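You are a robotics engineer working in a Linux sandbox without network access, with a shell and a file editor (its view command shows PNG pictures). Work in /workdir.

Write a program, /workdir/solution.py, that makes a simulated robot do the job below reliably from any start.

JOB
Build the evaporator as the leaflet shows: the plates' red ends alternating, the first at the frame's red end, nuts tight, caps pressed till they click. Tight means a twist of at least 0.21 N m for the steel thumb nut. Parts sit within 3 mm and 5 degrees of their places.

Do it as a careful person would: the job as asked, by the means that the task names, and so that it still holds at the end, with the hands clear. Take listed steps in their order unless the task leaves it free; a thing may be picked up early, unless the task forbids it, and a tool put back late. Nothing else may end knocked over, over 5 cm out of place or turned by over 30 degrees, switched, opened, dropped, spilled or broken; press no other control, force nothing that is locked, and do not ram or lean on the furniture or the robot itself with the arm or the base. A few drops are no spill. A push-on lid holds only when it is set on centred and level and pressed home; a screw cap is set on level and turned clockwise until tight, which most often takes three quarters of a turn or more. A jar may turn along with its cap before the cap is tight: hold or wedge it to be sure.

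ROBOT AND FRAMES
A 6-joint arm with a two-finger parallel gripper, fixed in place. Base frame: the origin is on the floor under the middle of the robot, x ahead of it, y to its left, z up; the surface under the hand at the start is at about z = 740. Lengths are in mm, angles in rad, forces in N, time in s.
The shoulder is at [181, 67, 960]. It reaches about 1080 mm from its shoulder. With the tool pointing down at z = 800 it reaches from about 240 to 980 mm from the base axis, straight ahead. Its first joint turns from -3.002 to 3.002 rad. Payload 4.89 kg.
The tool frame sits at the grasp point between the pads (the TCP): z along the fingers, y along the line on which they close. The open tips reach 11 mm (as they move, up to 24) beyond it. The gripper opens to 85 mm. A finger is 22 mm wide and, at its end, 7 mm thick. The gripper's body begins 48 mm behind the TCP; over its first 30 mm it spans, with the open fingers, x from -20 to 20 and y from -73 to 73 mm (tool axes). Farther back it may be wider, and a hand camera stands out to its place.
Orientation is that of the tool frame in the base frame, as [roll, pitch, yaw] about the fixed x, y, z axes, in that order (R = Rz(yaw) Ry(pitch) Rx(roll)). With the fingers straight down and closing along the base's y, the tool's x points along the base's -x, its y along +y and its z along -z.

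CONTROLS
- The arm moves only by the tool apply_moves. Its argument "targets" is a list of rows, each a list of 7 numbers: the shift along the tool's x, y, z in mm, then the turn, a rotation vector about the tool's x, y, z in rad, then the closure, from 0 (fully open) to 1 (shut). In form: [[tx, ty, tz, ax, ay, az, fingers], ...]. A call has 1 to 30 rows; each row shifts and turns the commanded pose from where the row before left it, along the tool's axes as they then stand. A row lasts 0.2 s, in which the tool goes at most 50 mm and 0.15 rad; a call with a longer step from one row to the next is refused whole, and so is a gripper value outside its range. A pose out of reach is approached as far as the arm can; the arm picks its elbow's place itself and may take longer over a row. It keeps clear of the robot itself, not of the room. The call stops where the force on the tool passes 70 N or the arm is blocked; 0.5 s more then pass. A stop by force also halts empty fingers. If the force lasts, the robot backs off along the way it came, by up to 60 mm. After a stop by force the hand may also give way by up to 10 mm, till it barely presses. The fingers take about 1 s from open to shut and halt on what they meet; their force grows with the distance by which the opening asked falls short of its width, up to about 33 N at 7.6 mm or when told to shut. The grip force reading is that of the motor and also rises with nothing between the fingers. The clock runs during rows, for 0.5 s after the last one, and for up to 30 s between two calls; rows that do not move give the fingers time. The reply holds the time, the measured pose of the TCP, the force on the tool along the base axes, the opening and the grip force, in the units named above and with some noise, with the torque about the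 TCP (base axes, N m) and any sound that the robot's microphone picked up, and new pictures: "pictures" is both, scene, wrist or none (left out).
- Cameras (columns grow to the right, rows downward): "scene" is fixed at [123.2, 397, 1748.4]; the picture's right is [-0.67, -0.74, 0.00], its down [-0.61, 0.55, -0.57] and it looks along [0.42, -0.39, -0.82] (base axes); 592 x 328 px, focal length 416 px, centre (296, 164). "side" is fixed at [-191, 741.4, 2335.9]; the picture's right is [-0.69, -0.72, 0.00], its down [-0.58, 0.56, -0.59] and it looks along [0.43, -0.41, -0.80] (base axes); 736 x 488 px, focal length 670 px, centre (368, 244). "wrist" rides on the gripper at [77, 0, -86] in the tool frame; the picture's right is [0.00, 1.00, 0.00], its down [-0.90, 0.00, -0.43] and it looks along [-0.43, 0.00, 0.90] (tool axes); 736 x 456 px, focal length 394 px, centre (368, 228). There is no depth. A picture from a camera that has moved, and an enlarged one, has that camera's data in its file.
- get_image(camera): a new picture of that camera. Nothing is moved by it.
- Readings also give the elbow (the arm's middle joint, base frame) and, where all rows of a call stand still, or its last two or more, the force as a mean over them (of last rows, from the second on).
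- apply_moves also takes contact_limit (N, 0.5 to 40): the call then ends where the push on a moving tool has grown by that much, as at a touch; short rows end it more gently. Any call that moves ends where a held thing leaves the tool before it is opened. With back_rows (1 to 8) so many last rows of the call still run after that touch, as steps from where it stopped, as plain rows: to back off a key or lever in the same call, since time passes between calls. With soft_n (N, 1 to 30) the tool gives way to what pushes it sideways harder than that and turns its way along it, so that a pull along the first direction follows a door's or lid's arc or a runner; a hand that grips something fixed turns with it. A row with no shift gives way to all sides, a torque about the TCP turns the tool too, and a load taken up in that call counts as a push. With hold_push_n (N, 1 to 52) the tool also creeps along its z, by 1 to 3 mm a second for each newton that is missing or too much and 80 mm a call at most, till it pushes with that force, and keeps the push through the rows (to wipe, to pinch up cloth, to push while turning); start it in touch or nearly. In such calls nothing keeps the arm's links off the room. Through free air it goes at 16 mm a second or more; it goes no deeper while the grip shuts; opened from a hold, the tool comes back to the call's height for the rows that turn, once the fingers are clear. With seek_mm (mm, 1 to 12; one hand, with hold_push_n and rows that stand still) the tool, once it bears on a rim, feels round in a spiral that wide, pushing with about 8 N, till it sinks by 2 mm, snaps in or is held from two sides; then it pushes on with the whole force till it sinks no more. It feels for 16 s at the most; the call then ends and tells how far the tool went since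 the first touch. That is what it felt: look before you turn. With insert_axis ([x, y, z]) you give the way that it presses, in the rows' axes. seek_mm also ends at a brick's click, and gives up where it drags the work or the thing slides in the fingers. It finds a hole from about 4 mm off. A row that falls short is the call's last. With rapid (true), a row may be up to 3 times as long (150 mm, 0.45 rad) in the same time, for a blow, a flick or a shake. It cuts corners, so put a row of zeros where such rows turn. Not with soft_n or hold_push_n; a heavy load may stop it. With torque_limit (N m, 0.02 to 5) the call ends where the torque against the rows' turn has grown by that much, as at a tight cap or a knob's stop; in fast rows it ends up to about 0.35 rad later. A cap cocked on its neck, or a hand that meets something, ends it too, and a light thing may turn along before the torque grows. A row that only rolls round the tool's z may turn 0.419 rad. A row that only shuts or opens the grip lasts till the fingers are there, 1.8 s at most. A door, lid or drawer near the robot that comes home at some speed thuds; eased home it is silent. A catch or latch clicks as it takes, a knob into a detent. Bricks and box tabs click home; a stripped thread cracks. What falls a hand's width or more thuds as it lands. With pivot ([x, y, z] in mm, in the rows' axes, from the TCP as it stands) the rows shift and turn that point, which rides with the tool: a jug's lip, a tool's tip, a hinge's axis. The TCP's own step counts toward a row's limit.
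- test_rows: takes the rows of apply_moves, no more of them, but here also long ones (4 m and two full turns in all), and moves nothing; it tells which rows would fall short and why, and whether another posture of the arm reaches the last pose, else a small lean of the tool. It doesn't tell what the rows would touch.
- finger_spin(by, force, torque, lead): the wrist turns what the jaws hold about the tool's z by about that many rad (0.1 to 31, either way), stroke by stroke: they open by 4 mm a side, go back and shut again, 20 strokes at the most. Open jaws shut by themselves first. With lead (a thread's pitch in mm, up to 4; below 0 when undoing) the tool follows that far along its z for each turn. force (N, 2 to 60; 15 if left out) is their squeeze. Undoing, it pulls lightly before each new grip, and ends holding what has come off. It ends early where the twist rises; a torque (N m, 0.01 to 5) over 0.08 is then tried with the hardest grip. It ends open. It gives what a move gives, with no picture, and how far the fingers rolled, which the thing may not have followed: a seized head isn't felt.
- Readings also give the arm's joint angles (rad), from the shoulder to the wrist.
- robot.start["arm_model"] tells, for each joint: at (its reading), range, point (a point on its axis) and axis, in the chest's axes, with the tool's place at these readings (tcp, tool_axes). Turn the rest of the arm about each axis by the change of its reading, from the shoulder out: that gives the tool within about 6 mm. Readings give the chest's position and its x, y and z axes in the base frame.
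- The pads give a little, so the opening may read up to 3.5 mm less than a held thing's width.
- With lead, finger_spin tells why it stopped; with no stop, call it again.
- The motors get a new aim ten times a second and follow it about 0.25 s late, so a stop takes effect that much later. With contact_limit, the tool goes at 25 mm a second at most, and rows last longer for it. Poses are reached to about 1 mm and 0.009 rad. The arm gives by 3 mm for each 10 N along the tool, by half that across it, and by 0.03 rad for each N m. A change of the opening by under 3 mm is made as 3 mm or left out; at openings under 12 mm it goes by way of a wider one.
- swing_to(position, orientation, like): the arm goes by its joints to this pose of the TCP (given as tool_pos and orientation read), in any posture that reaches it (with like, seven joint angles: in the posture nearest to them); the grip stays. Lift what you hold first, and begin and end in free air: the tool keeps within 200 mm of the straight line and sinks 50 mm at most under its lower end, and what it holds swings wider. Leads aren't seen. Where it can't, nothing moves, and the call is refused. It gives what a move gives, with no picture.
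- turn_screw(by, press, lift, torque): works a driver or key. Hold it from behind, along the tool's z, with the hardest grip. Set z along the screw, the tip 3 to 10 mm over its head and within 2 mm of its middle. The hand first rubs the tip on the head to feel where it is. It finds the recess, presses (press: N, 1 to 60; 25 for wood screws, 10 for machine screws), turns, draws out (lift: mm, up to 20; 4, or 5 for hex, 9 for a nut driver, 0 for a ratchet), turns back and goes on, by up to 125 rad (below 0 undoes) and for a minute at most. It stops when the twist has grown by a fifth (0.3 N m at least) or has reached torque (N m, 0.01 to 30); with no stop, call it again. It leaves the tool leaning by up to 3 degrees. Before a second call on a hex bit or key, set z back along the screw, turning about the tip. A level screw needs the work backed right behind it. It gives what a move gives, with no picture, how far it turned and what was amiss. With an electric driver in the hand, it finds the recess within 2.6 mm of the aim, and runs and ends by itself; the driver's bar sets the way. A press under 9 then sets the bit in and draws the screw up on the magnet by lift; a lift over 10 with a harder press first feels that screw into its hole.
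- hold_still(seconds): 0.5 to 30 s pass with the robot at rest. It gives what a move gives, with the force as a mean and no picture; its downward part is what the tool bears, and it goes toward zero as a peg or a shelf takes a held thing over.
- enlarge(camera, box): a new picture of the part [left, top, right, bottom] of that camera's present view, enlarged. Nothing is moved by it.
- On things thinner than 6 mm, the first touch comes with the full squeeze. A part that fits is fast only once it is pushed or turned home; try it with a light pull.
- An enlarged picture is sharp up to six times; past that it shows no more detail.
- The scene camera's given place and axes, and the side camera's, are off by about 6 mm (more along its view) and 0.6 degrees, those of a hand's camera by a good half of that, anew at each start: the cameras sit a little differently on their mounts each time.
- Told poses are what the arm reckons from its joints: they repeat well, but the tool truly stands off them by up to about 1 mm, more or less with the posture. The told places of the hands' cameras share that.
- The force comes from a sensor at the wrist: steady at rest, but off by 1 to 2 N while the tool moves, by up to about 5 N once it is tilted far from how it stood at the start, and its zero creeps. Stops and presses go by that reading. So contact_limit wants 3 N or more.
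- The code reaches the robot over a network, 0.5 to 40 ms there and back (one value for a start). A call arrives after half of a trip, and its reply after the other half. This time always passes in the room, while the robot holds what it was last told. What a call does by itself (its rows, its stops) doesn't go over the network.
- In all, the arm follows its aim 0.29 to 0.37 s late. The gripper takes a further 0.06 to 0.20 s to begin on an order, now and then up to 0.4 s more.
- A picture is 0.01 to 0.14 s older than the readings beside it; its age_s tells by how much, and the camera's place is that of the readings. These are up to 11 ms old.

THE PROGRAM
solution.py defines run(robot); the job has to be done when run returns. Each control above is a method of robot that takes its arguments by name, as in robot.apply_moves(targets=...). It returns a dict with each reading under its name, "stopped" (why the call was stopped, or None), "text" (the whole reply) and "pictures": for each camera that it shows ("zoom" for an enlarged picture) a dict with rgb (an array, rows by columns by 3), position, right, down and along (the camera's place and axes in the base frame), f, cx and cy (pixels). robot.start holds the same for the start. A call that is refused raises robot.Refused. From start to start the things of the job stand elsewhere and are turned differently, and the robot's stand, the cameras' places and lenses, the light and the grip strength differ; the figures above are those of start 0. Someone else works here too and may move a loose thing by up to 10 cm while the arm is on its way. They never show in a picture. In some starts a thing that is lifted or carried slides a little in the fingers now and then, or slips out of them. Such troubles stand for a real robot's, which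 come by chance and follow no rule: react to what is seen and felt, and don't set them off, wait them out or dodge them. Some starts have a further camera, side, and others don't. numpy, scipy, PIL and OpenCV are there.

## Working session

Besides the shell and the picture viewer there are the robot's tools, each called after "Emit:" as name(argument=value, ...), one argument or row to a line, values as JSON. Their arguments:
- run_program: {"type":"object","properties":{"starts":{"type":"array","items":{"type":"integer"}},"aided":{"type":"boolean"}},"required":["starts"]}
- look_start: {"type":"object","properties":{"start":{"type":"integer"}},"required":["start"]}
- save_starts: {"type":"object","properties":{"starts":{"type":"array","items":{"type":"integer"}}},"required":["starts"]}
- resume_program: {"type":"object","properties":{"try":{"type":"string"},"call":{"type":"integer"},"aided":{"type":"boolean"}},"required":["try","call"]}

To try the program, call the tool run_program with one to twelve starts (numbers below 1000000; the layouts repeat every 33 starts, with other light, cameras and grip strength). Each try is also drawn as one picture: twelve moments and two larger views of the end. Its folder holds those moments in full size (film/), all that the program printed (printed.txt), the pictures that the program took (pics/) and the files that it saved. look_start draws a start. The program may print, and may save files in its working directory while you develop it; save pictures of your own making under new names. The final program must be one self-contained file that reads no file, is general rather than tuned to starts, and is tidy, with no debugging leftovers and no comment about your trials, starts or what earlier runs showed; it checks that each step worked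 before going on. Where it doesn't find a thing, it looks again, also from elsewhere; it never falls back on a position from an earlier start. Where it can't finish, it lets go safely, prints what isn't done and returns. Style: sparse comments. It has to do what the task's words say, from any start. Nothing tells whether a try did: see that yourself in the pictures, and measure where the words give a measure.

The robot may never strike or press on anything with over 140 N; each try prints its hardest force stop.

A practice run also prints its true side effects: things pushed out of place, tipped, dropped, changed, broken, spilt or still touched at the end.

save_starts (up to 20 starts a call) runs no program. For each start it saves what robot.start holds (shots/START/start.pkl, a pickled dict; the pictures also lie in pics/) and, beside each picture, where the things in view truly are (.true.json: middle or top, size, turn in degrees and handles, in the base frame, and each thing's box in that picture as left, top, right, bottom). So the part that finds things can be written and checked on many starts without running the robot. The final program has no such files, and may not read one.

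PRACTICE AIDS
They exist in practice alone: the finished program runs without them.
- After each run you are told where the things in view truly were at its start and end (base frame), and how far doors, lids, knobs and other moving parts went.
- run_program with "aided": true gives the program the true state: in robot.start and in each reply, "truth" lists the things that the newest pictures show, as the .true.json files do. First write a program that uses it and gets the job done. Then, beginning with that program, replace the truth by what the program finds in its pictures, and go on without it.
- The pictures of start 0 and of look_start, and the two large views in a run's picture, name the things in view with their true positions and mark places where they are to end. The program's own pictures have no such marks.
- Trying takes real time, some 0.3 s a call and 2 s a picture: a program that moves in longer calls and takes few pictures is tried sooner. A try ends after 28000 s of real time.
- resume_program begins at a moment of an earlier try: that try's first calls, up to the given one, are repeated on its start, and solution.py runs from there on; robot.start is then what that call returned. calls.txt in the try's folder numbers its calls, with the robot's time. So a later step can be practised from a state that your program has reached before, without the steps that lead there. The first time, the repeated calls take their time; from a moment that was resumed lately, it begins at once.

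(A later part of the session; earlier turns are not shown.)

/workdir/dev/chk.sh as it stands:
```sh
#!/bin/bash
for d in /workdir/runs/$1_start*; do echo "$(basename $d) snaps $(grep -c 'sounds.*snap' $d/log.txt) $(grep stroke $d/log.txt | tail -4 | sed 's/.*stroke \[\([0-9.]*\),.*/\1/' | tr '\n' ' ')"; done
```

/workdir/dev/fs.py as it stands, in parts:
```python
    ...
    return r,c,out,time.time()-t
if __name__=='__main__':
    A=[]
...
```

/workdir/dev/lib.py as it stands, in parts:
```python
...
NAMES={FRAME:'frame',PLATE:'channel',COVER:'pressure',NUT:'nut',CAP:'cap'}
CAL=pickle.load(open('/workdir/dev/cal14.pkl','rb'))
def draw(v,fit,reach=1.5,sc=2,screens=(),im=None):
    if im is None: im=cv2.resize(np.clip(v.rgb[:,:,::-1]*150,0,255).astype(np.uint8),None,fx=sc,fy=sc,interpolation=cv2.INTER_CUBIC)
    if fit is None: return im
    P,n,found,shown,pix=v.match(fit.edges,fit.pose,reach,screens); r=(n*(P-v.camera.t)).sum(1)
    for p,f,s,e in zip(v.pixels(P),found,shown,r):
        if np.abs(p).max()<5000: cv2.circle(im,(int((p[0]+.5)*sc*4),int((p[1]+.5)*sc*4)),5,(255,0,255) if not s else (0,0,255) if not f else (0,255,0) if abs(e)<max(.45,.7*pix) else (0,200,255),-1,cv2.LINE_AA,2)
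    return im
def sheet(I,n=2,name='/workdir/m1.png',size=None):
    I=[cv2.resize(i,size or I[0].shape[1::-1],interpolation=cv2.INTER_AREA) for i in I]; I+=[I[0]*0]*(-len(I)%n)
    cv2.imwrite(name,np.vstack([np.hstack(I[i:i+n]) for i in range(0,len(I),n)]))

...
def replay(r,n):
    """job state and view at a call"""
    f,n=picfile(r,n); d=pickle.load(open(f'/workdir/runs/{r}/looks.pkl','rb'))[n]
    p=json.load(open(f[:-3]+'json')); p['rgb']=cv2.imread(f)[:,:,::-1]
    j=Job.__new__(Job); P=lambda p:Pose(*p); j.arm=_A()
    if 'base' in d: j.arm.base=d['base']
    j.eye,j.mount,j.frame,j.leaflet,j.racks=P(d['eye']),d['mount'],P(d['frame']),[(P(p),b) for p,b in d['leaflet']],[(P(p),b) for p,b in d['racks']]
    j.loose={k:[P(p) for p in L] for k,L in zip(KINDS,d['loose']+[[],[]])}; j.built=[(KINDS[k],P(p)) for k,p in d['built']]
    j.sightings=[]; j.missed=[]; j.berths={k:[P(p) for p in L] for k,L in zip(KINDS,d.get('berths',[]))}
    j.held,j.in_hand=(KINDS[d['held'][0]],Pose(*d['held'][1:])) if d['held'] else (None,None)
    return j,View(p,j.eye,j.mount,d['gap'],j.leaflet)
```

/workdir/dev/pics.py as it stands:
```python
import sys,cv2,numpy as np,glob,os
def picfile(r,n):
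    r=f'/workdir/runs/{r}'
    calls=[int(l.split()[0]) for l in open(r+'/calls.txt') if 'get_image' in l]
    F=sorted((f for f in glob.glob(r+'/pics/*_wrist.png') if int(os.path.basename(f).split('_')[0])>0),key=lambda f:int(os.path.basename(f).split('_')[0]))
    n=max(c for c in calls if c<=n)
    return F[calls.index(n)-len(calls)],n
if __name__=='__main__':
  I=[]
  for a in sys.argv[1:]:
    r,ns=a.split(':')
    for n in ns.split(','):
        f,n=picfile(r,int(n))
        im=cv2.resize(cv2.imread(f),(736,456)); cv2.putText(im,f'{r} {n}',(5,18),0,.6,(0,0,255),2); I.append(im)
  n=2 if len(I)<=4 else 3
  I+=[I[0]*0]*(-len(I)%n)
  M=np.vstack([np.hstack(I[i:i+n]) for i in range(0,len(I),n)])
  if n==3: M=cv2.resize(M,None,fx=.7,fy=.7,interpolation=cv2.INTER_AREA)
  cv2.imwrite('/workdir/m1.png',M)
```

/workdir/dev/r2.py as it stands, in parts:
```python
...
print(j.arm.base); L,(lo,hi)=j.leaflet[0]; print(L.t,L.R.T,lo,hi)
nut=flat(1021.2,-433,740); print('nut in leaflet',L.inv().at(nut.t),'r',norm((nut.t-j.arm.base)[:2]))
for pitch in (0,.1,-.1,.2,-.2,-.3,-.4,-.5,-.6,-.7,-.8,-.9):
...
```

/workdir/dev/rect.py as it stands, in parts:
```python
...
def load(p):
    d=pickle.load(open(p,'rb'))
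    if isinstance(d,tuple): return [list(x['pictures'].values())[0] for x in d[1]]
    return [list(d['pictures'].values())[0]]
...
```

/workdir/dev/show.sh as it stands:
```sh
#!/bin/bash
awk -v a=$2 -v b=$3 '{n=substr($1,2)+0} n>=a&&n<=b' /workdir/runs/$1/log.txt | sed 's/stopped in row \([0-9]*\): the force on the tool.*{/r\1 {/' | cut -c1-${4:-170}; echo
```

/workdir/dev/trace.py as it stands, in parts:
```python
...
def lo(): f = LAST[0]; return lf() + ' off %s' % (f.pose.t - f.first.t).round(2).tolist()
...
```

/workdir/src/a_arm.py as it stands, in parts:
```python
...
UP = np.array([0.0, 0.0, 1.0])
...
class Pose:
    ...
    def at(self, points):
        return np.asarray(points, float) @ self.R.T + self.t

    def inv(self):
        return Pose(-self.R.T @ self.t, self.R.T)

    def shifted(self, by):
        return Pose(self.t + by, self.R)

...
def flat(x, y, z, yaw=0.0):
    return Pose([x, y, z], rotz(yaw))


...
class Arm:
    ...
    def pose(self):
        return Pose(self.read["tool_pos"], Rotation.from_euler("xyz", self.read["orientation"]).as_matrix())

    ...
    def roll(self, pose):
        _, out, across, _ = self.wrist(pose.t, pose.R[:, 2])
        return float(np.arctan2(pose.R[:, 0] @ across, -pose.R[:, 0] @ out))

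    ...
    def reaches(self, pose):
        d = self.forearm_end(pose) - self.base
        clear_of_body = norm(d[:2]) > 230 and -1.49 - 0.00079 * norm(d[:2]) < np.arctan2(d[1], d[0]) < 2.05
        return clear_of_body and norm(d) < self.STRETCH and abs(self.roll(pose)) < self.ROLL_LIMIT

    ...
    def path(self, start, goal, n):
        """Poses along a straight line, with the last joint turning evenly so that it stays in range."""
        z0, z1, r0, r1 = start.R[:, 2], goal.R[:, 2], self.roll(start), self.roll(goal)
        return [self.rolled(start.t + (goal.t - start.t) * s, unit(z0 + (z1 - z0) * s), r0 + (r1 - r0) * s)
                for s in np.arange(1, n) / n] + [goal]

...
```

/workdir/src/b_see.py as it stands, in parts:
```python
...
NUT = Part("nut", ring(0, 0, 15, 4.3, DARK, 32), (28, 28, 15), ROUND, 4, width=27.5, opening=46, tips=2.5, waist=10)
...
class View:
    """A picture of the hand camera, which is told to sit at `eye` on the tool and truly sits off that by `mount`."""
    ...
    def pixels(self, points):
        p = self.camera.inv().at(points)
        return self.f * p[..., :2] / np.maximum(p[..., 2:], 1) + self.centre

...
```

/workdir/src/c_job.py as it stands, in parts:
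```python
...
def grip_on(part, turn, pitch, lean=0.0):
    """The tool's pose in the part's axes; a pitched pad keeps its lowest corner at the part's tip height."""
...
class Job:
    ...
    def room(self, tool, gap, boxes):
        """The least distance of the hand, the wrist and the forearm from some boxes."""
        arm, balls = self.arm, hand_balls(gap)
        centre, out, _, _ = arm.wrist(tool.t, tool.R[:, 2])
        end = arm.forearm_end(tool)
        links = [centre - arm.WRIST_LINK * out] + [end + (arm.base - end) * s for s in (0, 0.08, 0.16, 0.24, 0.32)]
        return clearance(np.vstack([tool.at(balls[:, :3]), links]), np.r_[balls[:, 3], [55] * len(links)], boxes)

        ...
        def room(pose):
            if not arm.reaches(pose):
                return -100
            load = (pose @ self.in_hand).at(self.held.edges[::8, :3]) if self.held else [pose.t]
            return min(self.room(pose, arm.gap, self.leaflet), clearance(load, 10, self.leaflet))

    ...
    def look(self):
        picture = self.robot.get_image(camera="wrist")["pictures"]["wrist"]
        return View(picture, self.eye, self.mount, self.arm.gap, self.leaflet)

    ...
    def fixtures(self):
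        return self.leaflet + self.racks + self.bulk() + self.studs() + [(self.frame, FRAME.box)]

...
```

```bash
cd /workdir; dev/chk.sh 049; dev/show.sh 049_start102 700 1000 200 | grep -v "robot's body\|would meet" | head -50
```

```text
049_start100 snaps 4 0.3 0.69 0.34 0.34 
049_start101 snaps 4 0.49 0.48 0.36 0.29 
049_start102 snaps 0 0.0 0.0 0.0 0.0 
049_start103 snaps 4 0.26 0.33 0.29 0.34 
049_start104 snaps 4 0.54 0.25 0.38 0.51 
049_start105 snaps 4 0.26 0.44 0.26 0.25 
049_start106 snaps 4 0.51 0.25 0.28 0.31 
049_start95 snaps 4 0.41 0.26 0.35 0.36 
049_start96 snaps 4 0.49 0.45 0.28 0.25 
049_start97 snaps 4 0.69 0.59 0.61 0.37 
049_start98 snaps 4 0.42 0.31 0.25 0.28 
049_start99 snaps 4 0.49 0.41 0.37 0.5 
[704 1022.0s]    stroke [0.0, 0.0] to 1.90 [0.01] F 0.8
[709 1031.4s]    stroke [0.0, 0.0] to 1.90 [0.03] F 0.6
[710 1032.7s] STEP nut 4
[710 1032.7s]  take nut [ 877.5 -481.4  740. ] y0.0 tilt0.0
[719 1043.9s]  take -> False share 0.00 n 0 firm 0 z 740.0 gap 45.6 lean 0.20 roll 0.79
[721 1046.2s] SEARCHED nut 2 [('nut', '[ 914.1 -529.5  740. ] y0.0 tilt0.0')]
[723 1047.9s] SEARCHED nut 2 [('nut', '[ 913.2 -529.6  740. ] y0.0 tilt0.0')]
[725 1049.7s] SEARCHED nut 2 [('nut', '[ 912.8 -529.6  740. ] y0.0 tilt0.0')]
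[790 1127.9s] HUNCH (array([ 419.9, -754.5,  740. ]), 'in frame', array([175.6,  44.5,   0.3]))
[791 1148.7s]      at [ 416.4 -758.3  870.9] yaw 45 F [-0.8, 0.2, -0.2] None gap 43.6
[792 1150.3s]      at [ 416.  -759.3  803.1] yaw 45 F [0.4, 0.3, -0.6] [-0.03, 0.0, -1.01] gap 43.6
[793 1151.8s]      at [ 416.2 -758.5  802.4] yaw 45 F [-0.4, 0.2, -0.7] [-0.16, 0.13, -0.68] gap 43.6
[794 1154.5s]      at [ 416.2 -758.3  770.4] yaw 45 F [-0.9, 0.1, -0.5] None gap 43.6
[795 1156.4s]      at [ 416.2 -758.3  770.4] yaw 45 F [-1.0, 0.2, -0.4] [-0.91, 0.14, -0.49] gap 0.0
[796 1158.0s]      at [ 416.2 -758.4  774.7] yaw 45 F [-0.5, 0.2, -0.7] [-0.42, 0.15, -0.62] gap 0.0
[797 1159.1s]      at [ 416.2 -758.4  774.7] yaw 45 F [-0.3, 0.2, -0.4] [-0.38, 0.12, -0.61] gap 0.0
[798 1160.6s]      at [ 416.2 -758.4  774.7] yaw 45 F [-0.6, 0.3, -0.5] [-0.37, 0.16, -0.58] gap 12.0
[799 1162.3s]      at [ 416.9 -758.   871. ] yaw 45 F [-0.4, 0.4, -0.3] None gap 12.0
[799 1162.3s] PUT ASIDE at [ 416.9 -758.   871. ]
[810 1194.4s] SEARCHED nut 11 [('lying nut', '[ 559.  -601.3  802. ] y-98.0 tilt0.0'), ('lying nut', '[ 608.5 -567.   802. ] y-145.2 tilt0.0'), ('lying nut', '[ 587.2 -578.7  802. ] y-100.1 tilt0.0'),
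[810 1194.4s]  take lying nut [ 551.1 -624.   802. ] y-21.7 tilt0.0
[812 1201.7s]  take -> False share 0.00 n 0 firm 0 z 802.0 gap 34.8 lean 0.60 roll 0.65
[812 1201.7s]  take lying nut [ 559.  -601.3  802. ] y-98.0 tilt0.0
[814 1207.6s]  take -> False share 0.10 n 7 firm 3 z 802.0 gap 34.8 lean 0.40 roll -0.78
[814 1207.6s]  take lying nut [ 587.2 -578.7  802. ] y-100.1 tilt0.0
[816 1210.4s]  take -> False share 0.24 n 16 firm 7 z 802.0 gap 34.8 lean 0.40 roll -0.70
[816 1210.4s]  take lying nut [ 608.5 -567.   802. ] y-145.2 tilt0.0
[818 1217.6s]  take -> False share 0.37 n 25 firm 9 z 802.0 gap 34.8 lean 0.00 roll 1.56
[883 1300.2s] HUNCH (array([ 720.3, -363.4,  740. ]), 'in frame', array([-308.7,  -48.9,   -0.5]))
[884 1322.7s]      at [ 720.8 -370.3  868.8] yaw 90 F [-0.4, 0.3, -1.1] None gap 43.9
[885 1324.3s]      at [ 720.3 -370.9  801.8] yaw 90 F [0.1, -0.3, -0.8] [0.4, -0.43, -1.04] gap 43.9
[886 1325.8s]      at [ 720.3 -370.9  801.8] yaw 90 F [0.1, -0.3, -0.6] [0.2, -0.24, -0.68] gap 43.9
[887 1327.3s]      at [ 720.6 -370.   801.9] yaw 90 F [0.1, -0.5, -0.4] [0.15, -0.38, -0.38] gap 43.9
[888 1329.7s]    ! {'contact_limit': 6} [720.4, -371.4, 775.5] F [-0.5, -0.5, -1.1] gap 43.9 r9 {}
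[888 1329.7s]      at [ 720.4 -371.4  775.5] yaw 90 F [-0.5, -0.5, -1.1] None gap 43.9
[889 1331.5s]      at [ 720.4 -371.4  775.6] yaw 90 F [-0.3, -0.8, -1.3] [-0.32, -0.6, -1.31] gap 0.0
[890 1333.2s]      at [ 720.4 -371.4  780.5] yaw 90 F [0.0, -0.1, -1.3] [0.0, -0.01, -1.14] gap 0.0
[891 1334.3s]      at [ 720.4 -371.4  780.4] yaw 90 F [0.2, 0.1, -1.3] [0.13, -0.05, -1.3] gap 0.0
[892 1335.8s]      at [ 720.4 -371.4  780.4] yaw 90 F [0.0, 0.0, -1.3] [0.11, -0.06, -1.32] gap 12.0
[893 1337.4s]      at [ 720.3 -371.4  869.8] yaw 90 F [-0.3, 0.0, -1.8] None gap 12.0
[893 1337.4s] PUT ASIDE at [ 720.3 -371.4  869.8]
[895 1340.1s] SEARCHED nut 2 [('nut', '[ 913.  -529.8  740. ] y0.0 tilt0.0')]
[897 1344.7s] SEARCHED nut 2 [('nut', '[ 912.7 -529.6  740. ] y0.0 tilt0.0')]
[914 1393.9s] SEARCHED nut 17 [('nut', '[ 913.9 -530.   740. ] y0.0 tilt0.0')]
[925 1427.3s] SEARCHED nut 11 [('lying nut', '[ 573.1 -604.5  802. ] y129.1 tilt0.0'), ('lying nut', '[ 494.4 -682.6  802. ] y-35.5 tilt0.0')]
[925 1427.3s]  take lying nut [ 573.1 -604.5  802. ] y129.1 tilt0.0
[927 1433.7s]  take -> False share 0.31 n 21 firm 7 z 802.0 gap 35.2 lean 0.00 roll -0.15
[992 1513.2s] HUNCH (array([ 914.8, -528.5,  740. ]), 'in frame', array([-344.7,  203.7,    0.2]))
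[992 1513.2s]  take lying nut [ 494.4 -682.6  802. ] y-35.5 tilt0.0
[994 1533.8s]  take -> False share 0.26 n 15 firm 5 z 802.0 gap 34.4 lean 0.20 roll 2.57
```

View /workdir/runs/049_start102/film.png

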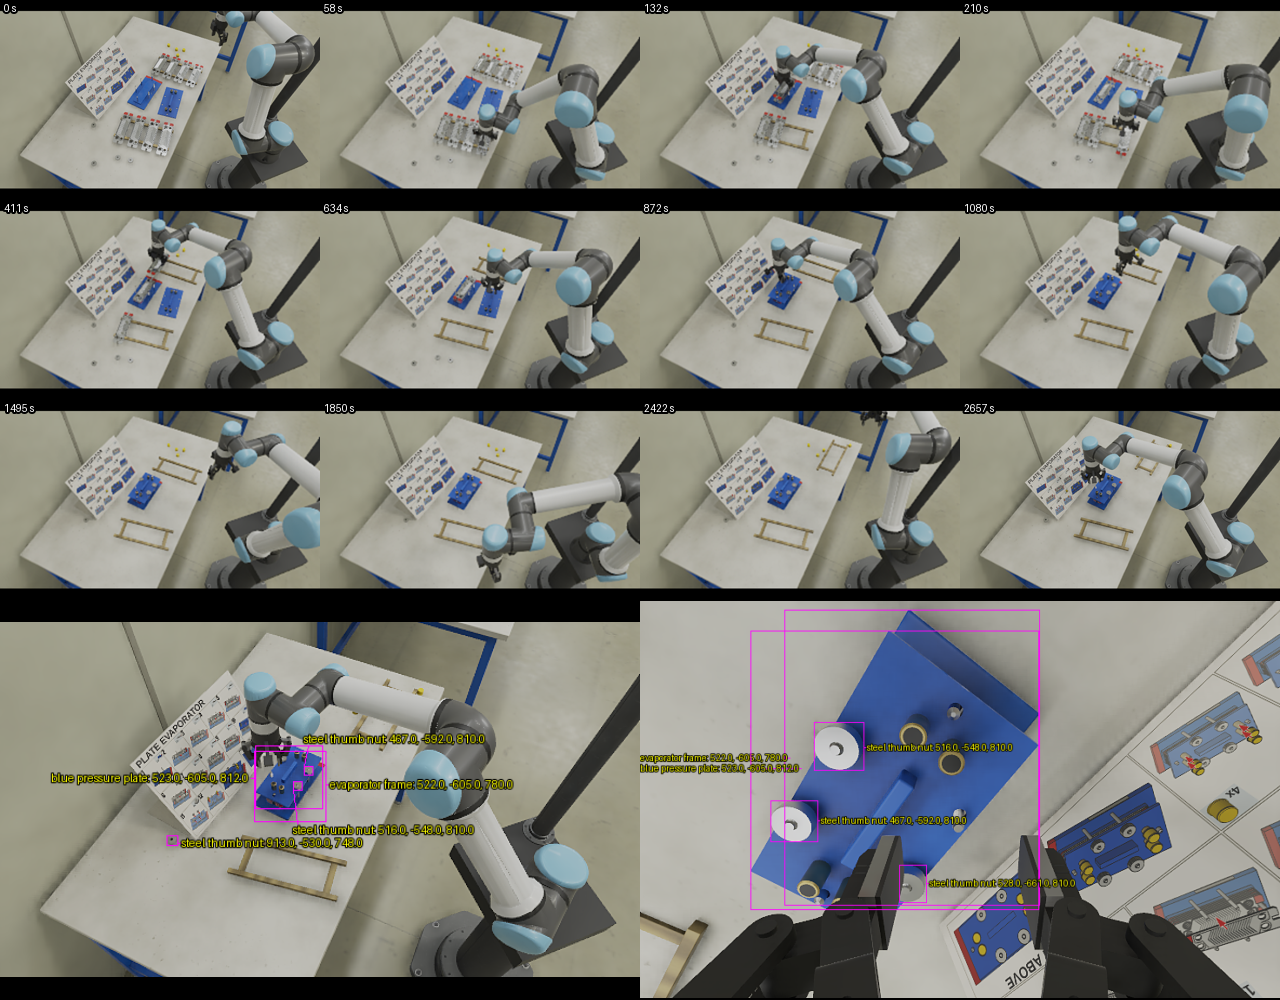

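```bash
cd /workdir; cat > /tmp/q2.py <<'E'
import sys; sys.path.insert(0,'/workdir/dev')
from lib import *
r='049_start102'
j,v=replay(r,721); j.probed=[]
print(j.arm.base, j.leaflet[0][0].t, j.leaflet[0][0].R, j.leaflet[0][1])
p=flat(913,-529.6,740); k=NUT
print('in leaflet',j.leaflet[0][0].inv().at(p.t))
for pitch in (0,.1,.2,.3,.4,.5,-.2,-.3,-.4,-.5,-.6,-.7,-.8,-.9,-1.0):
    best=[]
    for turn in np.arange(0,6.28,.131):
        g=grip_on(k,turn,pitch); t=p@g
        if j.arm.reaches(t) and j.arm.reaches(t.shifted(32*UP)):
            best.append((round(min(j.room(t,k.opening,j.fixtures()),j.room(t.shifted(40*UP),k.opening,j.fixtures())),1),round(turn,2),round(j.arm.roll(t),2)))
    print(pitch,len(best),sorted(best)[-3:])
im=draw(v,None)
pose,(lo,hi)=j.leaflet[0]
C=np.array(list(product(*zip(lo,hi))))
for a,b in permutations(C,2):
    if (a!=b).sum()==1:
        for q in v.pixels(pose.at(np.linspace(a,b,100))): 
            if np.abs(q).max()<3000: cv2.circle(im,(int(q[0]*2),int(q[1]*2)),1,(0,0,255),-1)
sheet([im],1)
E
python /tmp/q2.py; dev/show.sh 049_start102 1000 1600 200 | grep -v "robot's body\|would meet\|take" | head -70
```

```text
[ 60.    -0.18 959.9 ] [ 718.58 -709.19  871.34] [[-0.78  0.32 -0.55]
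 [-0.63 -0.39  0.67]
 [ 0.    0.87  0.5 ]] (array([-251.15, -151.58, -120.  ]), array([208.31, 175.14,   2.  ]))
in leaflet [-264.17 -121.99  -51.36]
0 0 []
0.1 0 []
0.2 0 []
0.3 0 []
0.4 7 [(-38.0, 5.63, -0.04), (-33.7, 5.5, 0.09), (-29.8, 5.37, 0.23)]
0.5 11 [(-29.8, 5.37, 0.22), (-28.4, 5.24, 0.36), (-26.5, 5.11, 0.49)]
-0.2 0 []
-0.3 0 []
-0.4 5 [(-42.5, 2.88, 2.7), (-42.2, 2.62, 2.97), (-29.8, 2.23, -2.91)]
-0.5 9 [(-29.8, 2.23, -2.92), (-28.3, 2.1, -2.78), (-26.4, 1.96, -2.65)]
-0.6 11 [(-28.1, 2.1, -2.79), (-26.0, 1.96, -2.66), (-23.4, 1.83, -2.52)]
-0.7 12 [(-25.5, 1.96, -2.68), (-22.8, 1.83, -2.54), (-19.6, 1.7, -2.4)]
-0.8 12 [(-25.2, 1.96, -2.71), (-22.2, 1.83, -2.57), (-18.9, 1.7, -2.43)]
-0.9 12 [(-24.9, 1.96, -2.74), (-21.8, 1.83, -2.61), (-18.8, 1.7, -2.47)]
-1.0 11 [(-24.7, 1.96, -2.78), (-21.6, 1.83, -2.66), (-18.8, 1.7, -2.53)]
[1005 1569.7s] SEARCHED nut 11 [('lying nut', '[ 558.2 -601.5  802. ] y-96.9 tilt0.0'), ('lying nut', '[ 608.3 -566.9  802. ] y-136.4 tilt0.0'), ('lying nut', '[ 492.2 -531.   740. ] y-167.8 tilt0.0')
[1076 1674.9s] HUNCH (array([ 345.5, -836.2,  740. ]), 'in frame', array([285.5,  56.3,   0.5]))
[1077 1695.2s]      at [ 335.2 -823.8  870.8] yaw 30 F [0.9, -0.1, -0.5] None gap 43.6
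[1078 1696.9s]      at [ 339.8 -839.6  802.5] yaw 30 F [0.1, -0.2, 0.3] [0.14, -0.27, -0.14] gap 43.6
[1079 1698.3s]      at [ 339.7 -839.6  802.5] yaw 30 F [0.3, 0.0, 0.4] [0.3, -0.06, 0.37] gap 43.6
[1080 1699.8s]      at [ 341.2 -839.   802.6] yaw 30 F [-0.6, -0.3, -0.6] [-0.51, -0.19, -0.53] gap 43.6
[1081 1702.5s]      at [ 341.3 -838.4  770.7] yaw 30 F [0.0, 0.3, -0.1] None gap 43.6
[1082 1703.6s]      at [ 341.3 -838.4  770.7] yaw 30 F [0.3, 0.2, -0.3] [0.16, 0.22, -0.26] gap 43.6
[1083 1704.7s]      at [ 341.3 -838.4  770.7] yaw 30 F [0.0, 0.1, -0.2] [0.15, 0.22, -0.28] gap 43.6
[1084 1705.7s]      at [ 341.3 -838.4  770.7] yaw 30 F [0.4, 0.1, -0.3] [0.17, 0.24, -0.26] gap 43.6
[1085 1706.8s]      at [ 341.3 -838.4  770.7] yaw 30 F [0.4, 0.5, -0.2] [0.16, 0.28, -0.27] gap 43.6
[1086 1707.9s]      at [ 341.3 -838.4  770.7] yaw 30 F [0.2, 0.5, 0.0] [0.16, 0.27, -0.28] gap 43.6
[1087 1709.6s]      at [ 341.2 -838.4  770.7] yaw 30 F [0.1, 0.5, -0.5] [0.12, 0.34, -0.34] gap 0.0
[1088 1711.2s]      at [ 341.  -838.5  774.3] yaw 30 F [0.0, 0.4, -0.9] [0.05, 0.44, -0.76] gap 0.0
[1089 1712.3s]      at [ 341.  -838.5  774.3] yaw 30 F [0.0, 0.3, -0.8] [0.06, 0.43, -0.77] gap 0.0
[1090 1713.8s]      at [ 341.  -838.5  774.3] yaw 30 F [0.0, 0.4, -0.8] [0.03, 0.44, -0.77] gap 12.0
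[1091 1715.7s]      at [ 335.5 -824.1  871.2] yaw 30 F [-0.4, -0.2, -1.0] None gap 12.0
[1091 1715.7s] PUT ASIDE at [ 335.5 -824.1  871.2]
[1108 1760.8s] SEARCHED nut 17 [('nut', '[ 913.9 -529.6  740. ] y0.0 tilt0.0')]
[1119 1794.2s] SEARCHED nut 11 [('lying nut', '[ 565.5 -611.6  802. ] y-48.7 tilt0.0'), ('lying nut', '[ 595.8 -574.9  802. ] y147.3 tilt0.0')]
[1140 1854.8s] SEARCHED nut 17 [('nut', '[ 912.4 -529.5  740. ] y0.0 tilt0.0'), ('lying nut', '[ 564.9 -598.1  802. ] y-57.8 tilt0.0'), ('lying nut', '[ 568.9 -612.9  802. ] y-43.2 tilt0.0'), ('lying 
[1207 1942.9s] HUNCH (array([ 420.3, -754.8,  740. ]), 'in frame', array([175.5,  45. ,   0.3]))
[1208 1964.7s]      at [ 426.7 -752.2  870. ] yaw -158 F [1.2, 0.7, 0.0] None gap 44.4
[1209 1966.4s]      at [ 426.5 -752.5  802.1] yaw -158 F [1.2, 0.8, 0.5] [1.44, 0.43, 0.17] gap 44.4
[1210 1969.1s]      at [ 426.4 -752.5  770.7] yaw -158 F [1.0, 0.9, 0.4] None gap 44.4
[1211 1970.7s]      at [ 426.9 -752.2  771.2] yaw -158 F [2.0, 0.7, 2.6] [1.62, 0.85, 1.37] gap 0.0
[1212 1971.7s]    ! {} [426.8, -752.4, 774.1] F [1.3, 0.4, -0.4] gap 0.0 stopped in row 4: the held thing left the tool; the commande {}
[1212 1971.7s]      at [ 426.8 -752.4  774.1] yaw -158 F [1.3, 0.4, -0.4] [1.12, 0.47, -0.4] gap 0.0
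[1213 1972.8s]      at [ 426.9 -752.5  774.3] yaw -158 F [1.1, 0.5, -0.6] [1.22, 0.53, -0.47] gap 0.0
[1214 1974.1s]      at [ 426.9 -752.4  774.3] yaw -158 F [1.2, 0.6, -0.5] [1.2, 0.54, -0.47] gap 12.0
[1215 1975.8s]      at [ 426.9 -752.3  869.5] yaw -158 F [1.3, 0.5, 0.3] None gap 12.0
[1215 1975.8s] PUT ASIDE at [ 426.9 -752.3  869.5]
[1232 2022.7s] SEARCHED nut 17 [('nut', '[ 913.5 -529.5  740. ] y0.0 tilt0.0')]
[1243 2055.9s] SEARCHED nut 11 [('lying nut', '[ 566.1 -611.3  802. ] y-45.3 tilt0.0'), ('lying nut', '[ 500.9 -678.   802. ] y-30.6 tilt0.0'), ('lying nut', '[ 595.8 -582.6  802. ] y-60.6 tilt0.0')]
[1262 2117.7s] SEARCHED nut 17 [('nut', '[ 913.1 -529.   740. ] y0.0 tilt0.0'), ('lying nut', '[ 595.8 -582.6  802. ] y-60.6 tilt0.0'), ('lying nut', '[ 562.2 -599.9  802. ] y-53.4 tilt0.0'), ('lying 
[1331 2209.6s] HUNCH (array([ 174.3, -539. ,  740. ]), 'in frame', array([ 216.5, -279.7,   -0.6]))
[1332 2227.8s]      at [ 174.3 -539.2  874. ] yaw 135 F [-0.5, -0.1, -0.3] None gap 43.9
[1333 2229.5s]      at [ 174.4 -539.4  799.9] yaw 135 F [0.0, 1.1, 0.2] [0.19, 0.37, -0.27] gap 43.6
[1334 2231.0s]      at [ 174.4 -539.5  799.9] yaw 135 F [-0.2, 1.4, 0.2] [0.02, 1.12, 0.09] gap 43.6
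[1335 2232.4s]      at [ 174.9 -538.6  799.8] yaw 135 F [-0.6, 1.1, 0.0] [-0.4, 1.05, -0.04] gap 43.9
[1336 2233.9s]      at [ 173.7 -539.   799.8] yaw 135 F [-0.1, 0.3, -0.3] [-0.05, 0.38, -0.25] gap 43.9
[1337 2236.4s]      at [ 173.9 -539.5  767.9] yaw 135 F [0.4, 0.1, 0.3] None gap 43.6
[1338 2237.5s]      at [ 173.9 -539.4  767.9] yaw 135 F [0.3, -0.2, 0.2] [0.4, -0.02, 0.19] gap 43.6
[1339 2238.6s]      at [ 173.9 -539.4  767.9] yaw 135 F [0.4, 0.0, 0.2] [0.4, -0.05, 0.19] gap 43.6
[1340 2240.2s]      at [ 173.9 -539.4  767.9] yaw 135 F [0.3, 0.1, 0.2] [0.37, -0.13, 0.27] gap 13.9
[1341 2241.9s]      at [ 173.8 -538.8  771.5] yaw 135 F [-0.1, 0.2, -1.3] [0.13, 0.32, -1.35] gap 13.9
[1342 2243.0s]      at [ 173.8 -538.8  771.5] yaw 135 F [0.2, 0.5, -1.2] [0.11, 0.35, -1.36] gap 13.9
[1343 2244.9s]      at [ 173.5 -538.7  873.9] yaw 135 F [-0.1, -0.3, -2.0] None gap 13.9
[1344 2248.2s]      at [ 263.8 -703.1  874.2] yaw 45 F [0.2, 1.1, 0.0] None gap 13.9
[1345 2252.3s]      at [ 262.9 -704.2  791.3] yaw 45 F [-0.4, 0.9, -0.2] None gap 13.9
[1346 2253.4s]      at [ 263.  -704.3  791.3] yaw 45 F [-0.5, 0.7, -0.2] [-0.38, 0.73, -0.18] gap 13.9
[1347 2254.5s]      at [ 263.  -704.3  791.3] yaw 45 F [-0.4, 0.8, -0.1] [-0.38, 0.76, -0.2] gap 13.9
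[1348 2257.1s]    ! {'contact_limit': 4} [263.1, -704.4, 767.5] F [0.0, 0.7, 0.3] gap 13.9 r10 {}
[1348 2257.1s]      at [ 263.1 -704.4  767.5] yaw 45 F [0.0, 0.7, 0.3] None gap 13.9
[1349 2258.4s]      at [ 263.1 -704.3  767.5] yaw 45 F [0.2, 0.9, 0.2] [0.02, 0.75, 0.24] gap 18.0
[1350 2260.7s]      at [ 263.1 -704.3  767.5] yaw 45 F [0.2, 0.7, 0.0] [0.02, 0.72, 0.17] gap 85.2
[1351 2261.7s]      at [ 263.1 -704.3  767.5] yaw 45 F [0.0, 0.5, 0.2] [-0.03, 0.74, 0.2] gap 85.2
[1352 2263.6s]      at [ 263.1 -704.6  874.1] yaw 45 F [0.4, 0.0, -0.8] None gap 85.2
[1353 2265.9s]      at [ 263.1 -704.6  874.1] yaw 45 F [0.4, 0.1, -0.6] [0.44, 0.07, -0.69] gap 0.0
[1354 2267.6s]      at [ 263.1 -704.6  874.1] yaw 45 F [0.5, 0.0, -0.6] [0.42, 0.06, -0.67] gap 12.0
[1355 2268.6s]      at [ 263.1 -704.6  874.1] yaw 45 F [0.5, 0.0, -0.7] [0.44, 0.03, -0.71] gap 12.0
[1355 2268.6s] PUT ASIDE at [ 263.1 -704.6  874.1]
[1372 2314.9s] SEARCHED nut 17 [('nut', '[ 913.8 -529.8  740. ] y0.0 tilt0.0')]
[1383 2348.4s] SEARCHED nut 11 [('lying nut', '[ 584.7 -602.9  802. ] y5.1 tilt0.0'), ('lying nut', '[ 565.9 -611.7  802. ] y-47.5 tilt0.0'), ('lying nut', '[ 487.9 -670.1  802. ] y139.4 tilt0.0')]
[1394 2388.6s] SEARCHED nut 9 [('lying nut', '[ 584.7 -602.9  802. ] y5.1 tilt0.0'), ('lying nut', '[ 565.9 -611.7  802. ] y-47.5 tilt0.0'), ('lying nut', '[ 475.6 -695.2  802. ] y52.7 tilt0.0')]
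[1413 2440.5s] SEARCHED nut 17 [('nut', '[ 913.6 -529.6  740. ] y0.0 tilt0.0'), ('lying nut', '[ 584.7 -602.9  802. ] y5.1 tilt0.0'), ('lying nut', '[ 565.9 -611.7  802. ] y-47.5 tilt0.0')]
[1480 2533.3s] HUNCH (array([ 260.9, -702.4,  740. ]), 'in frame', array([ 260., -100.,    0.]))
[1481 2551.2s]      at [ 261.2 -702.6  874.2] yaw 98 F [0.1, 0.0, -0.1] None gap 43.6
[1482 2552.9s]      at [ 261.1 -702.5  799.9] yaw 98 F [-0.1, -0.5, 0.2] [-0.11, -0.79, -0.07] gap 43.6
[1483 2555.3s]      at [ 261.2 -702.5  768. ] yaw 98 F [-0.5, -0.6, 0.6] None gap 43.6
```

View /workdir/m1.png

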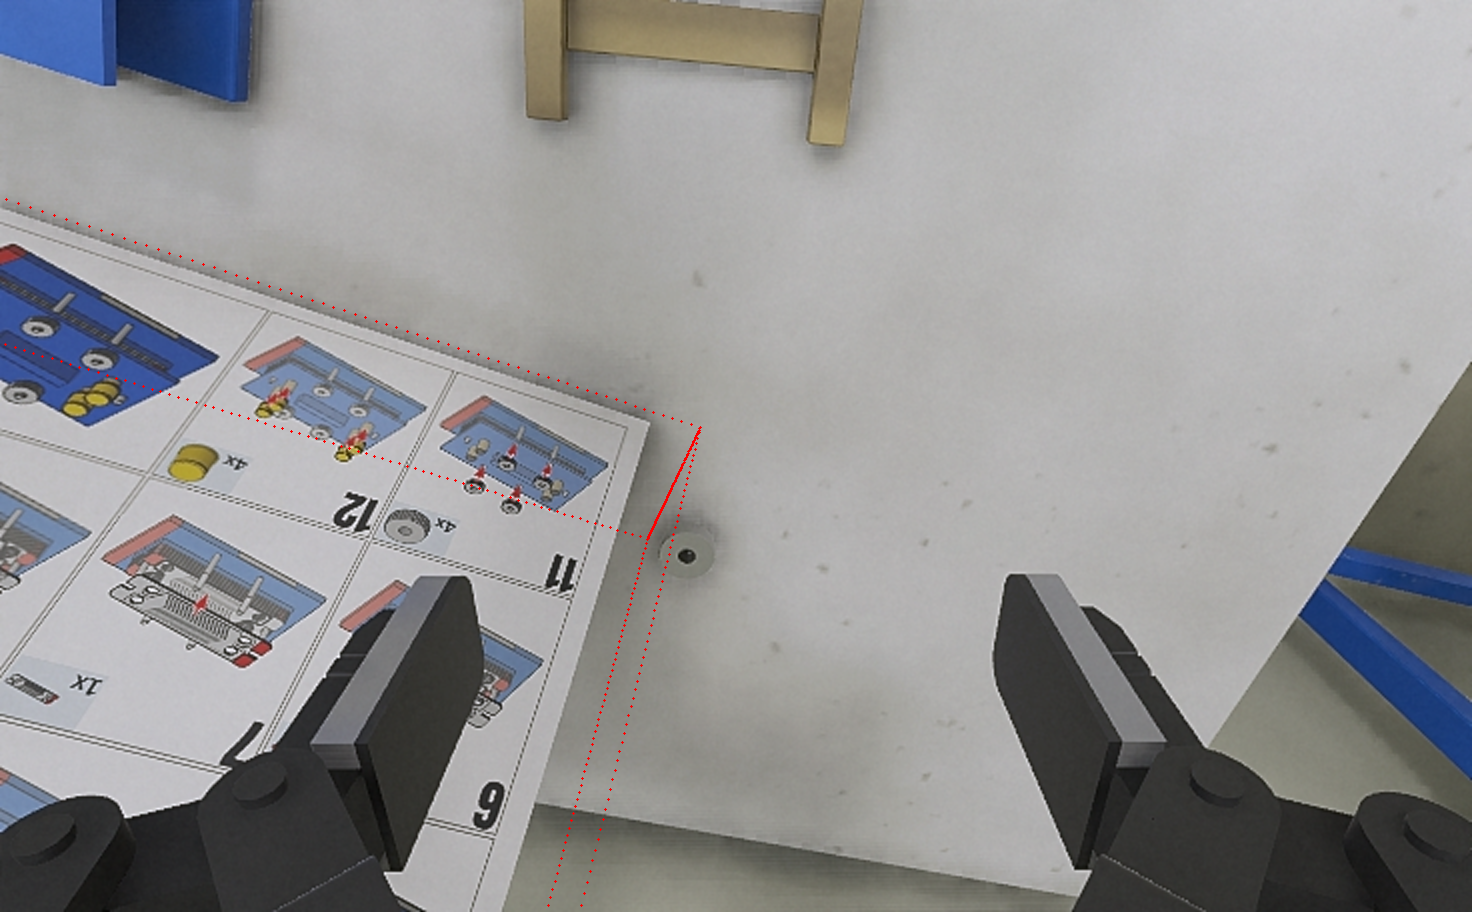

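```bash
cd /workdir; cat > /tmp/q3.py <<'E'
import sys; sys.path.insert(0,'/workdir/dev')
from lib import *
def pairs(r):
    looks=pickle.load(open(f'/workdir/runs/{r}/looks.pkl','rb'))
    first=sorted(looks)
    j,_=replay(r,[n for n in first if n>40][0])
    calls=[int(l.split()[0]) for l in open(f'/workdir/runs/{r}/calls.txt') if 'get_image' in l]
    V=[]
    for n in calls[:16]:
        f,_=picfile(r,n); p=json.load(open(f[:-3]+'json')); p['rgb']=cv2.imread(f)[:,:,::-1]
        V.append(View(p,j.eye,j.mount,85,[]))
    return j,V
if __name__=='__main__':
  I=[]
  for r in sys.argv[1:]:
    j,V=pairs(r)
    pose,(lo,hi)=j.leaflet[0]
    for v in V[7:9]:
        x,y=np.meshgrid(np.arange(-300,300),np.arange(230,-200,-1))
        uv=v.pixels(pose.at(np.dstack([x,y,0*x]))).astype(np.float32)
        im=cv2.remap(np.clip(v.rgb[:,:,::-1]*150,0,255).astype(np.uint8),uv,None,cv2.INTER_LINEAR)
        cv2.rectangle(im,(int(lo[0]+300),int(230-hi[1])),(int(hi[0]+300),int(230-lo[1])),(0,0,255),1)
        cv2.putText(im,r,(5,18),0,.6,(0,0,255),2); I.append(im)
    print(r,lo,hi,pose.R[2])
  sheet(I,4)
E
python /tmp/q3.py 049_start102 049_start95 049_start96 049_start97 049_start98 049_start99
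```

```text
049_start102 [-251.15 -151.58 -120.  ] [208.31 175.14   2.  ] [0.   0.87 0.5 ]
049_start95 [-224.08 -160.36 -120.  ] [226.27 168.47   2.  ] [0.   0.87 0.5 ]
049_start96 [-234.25 -165.24 -120.  ] [224.34 159.17   2.  ] [0.   0.86 0.5 ]
049_start97 [-207.82 -195.92 -120.  ] [263.49 130.54   2.  ] [0.   0.87 0.5 ]
049_start98 [-231.69 -182.41 -120.  ] [241.3  142.73   2.  ] [0.   0.87 0.5 ]
049_start99 [-221.43 -167.79 -120.  ] [240.63 160.21   2.  ] [0.   0.86 0.5 ]
```

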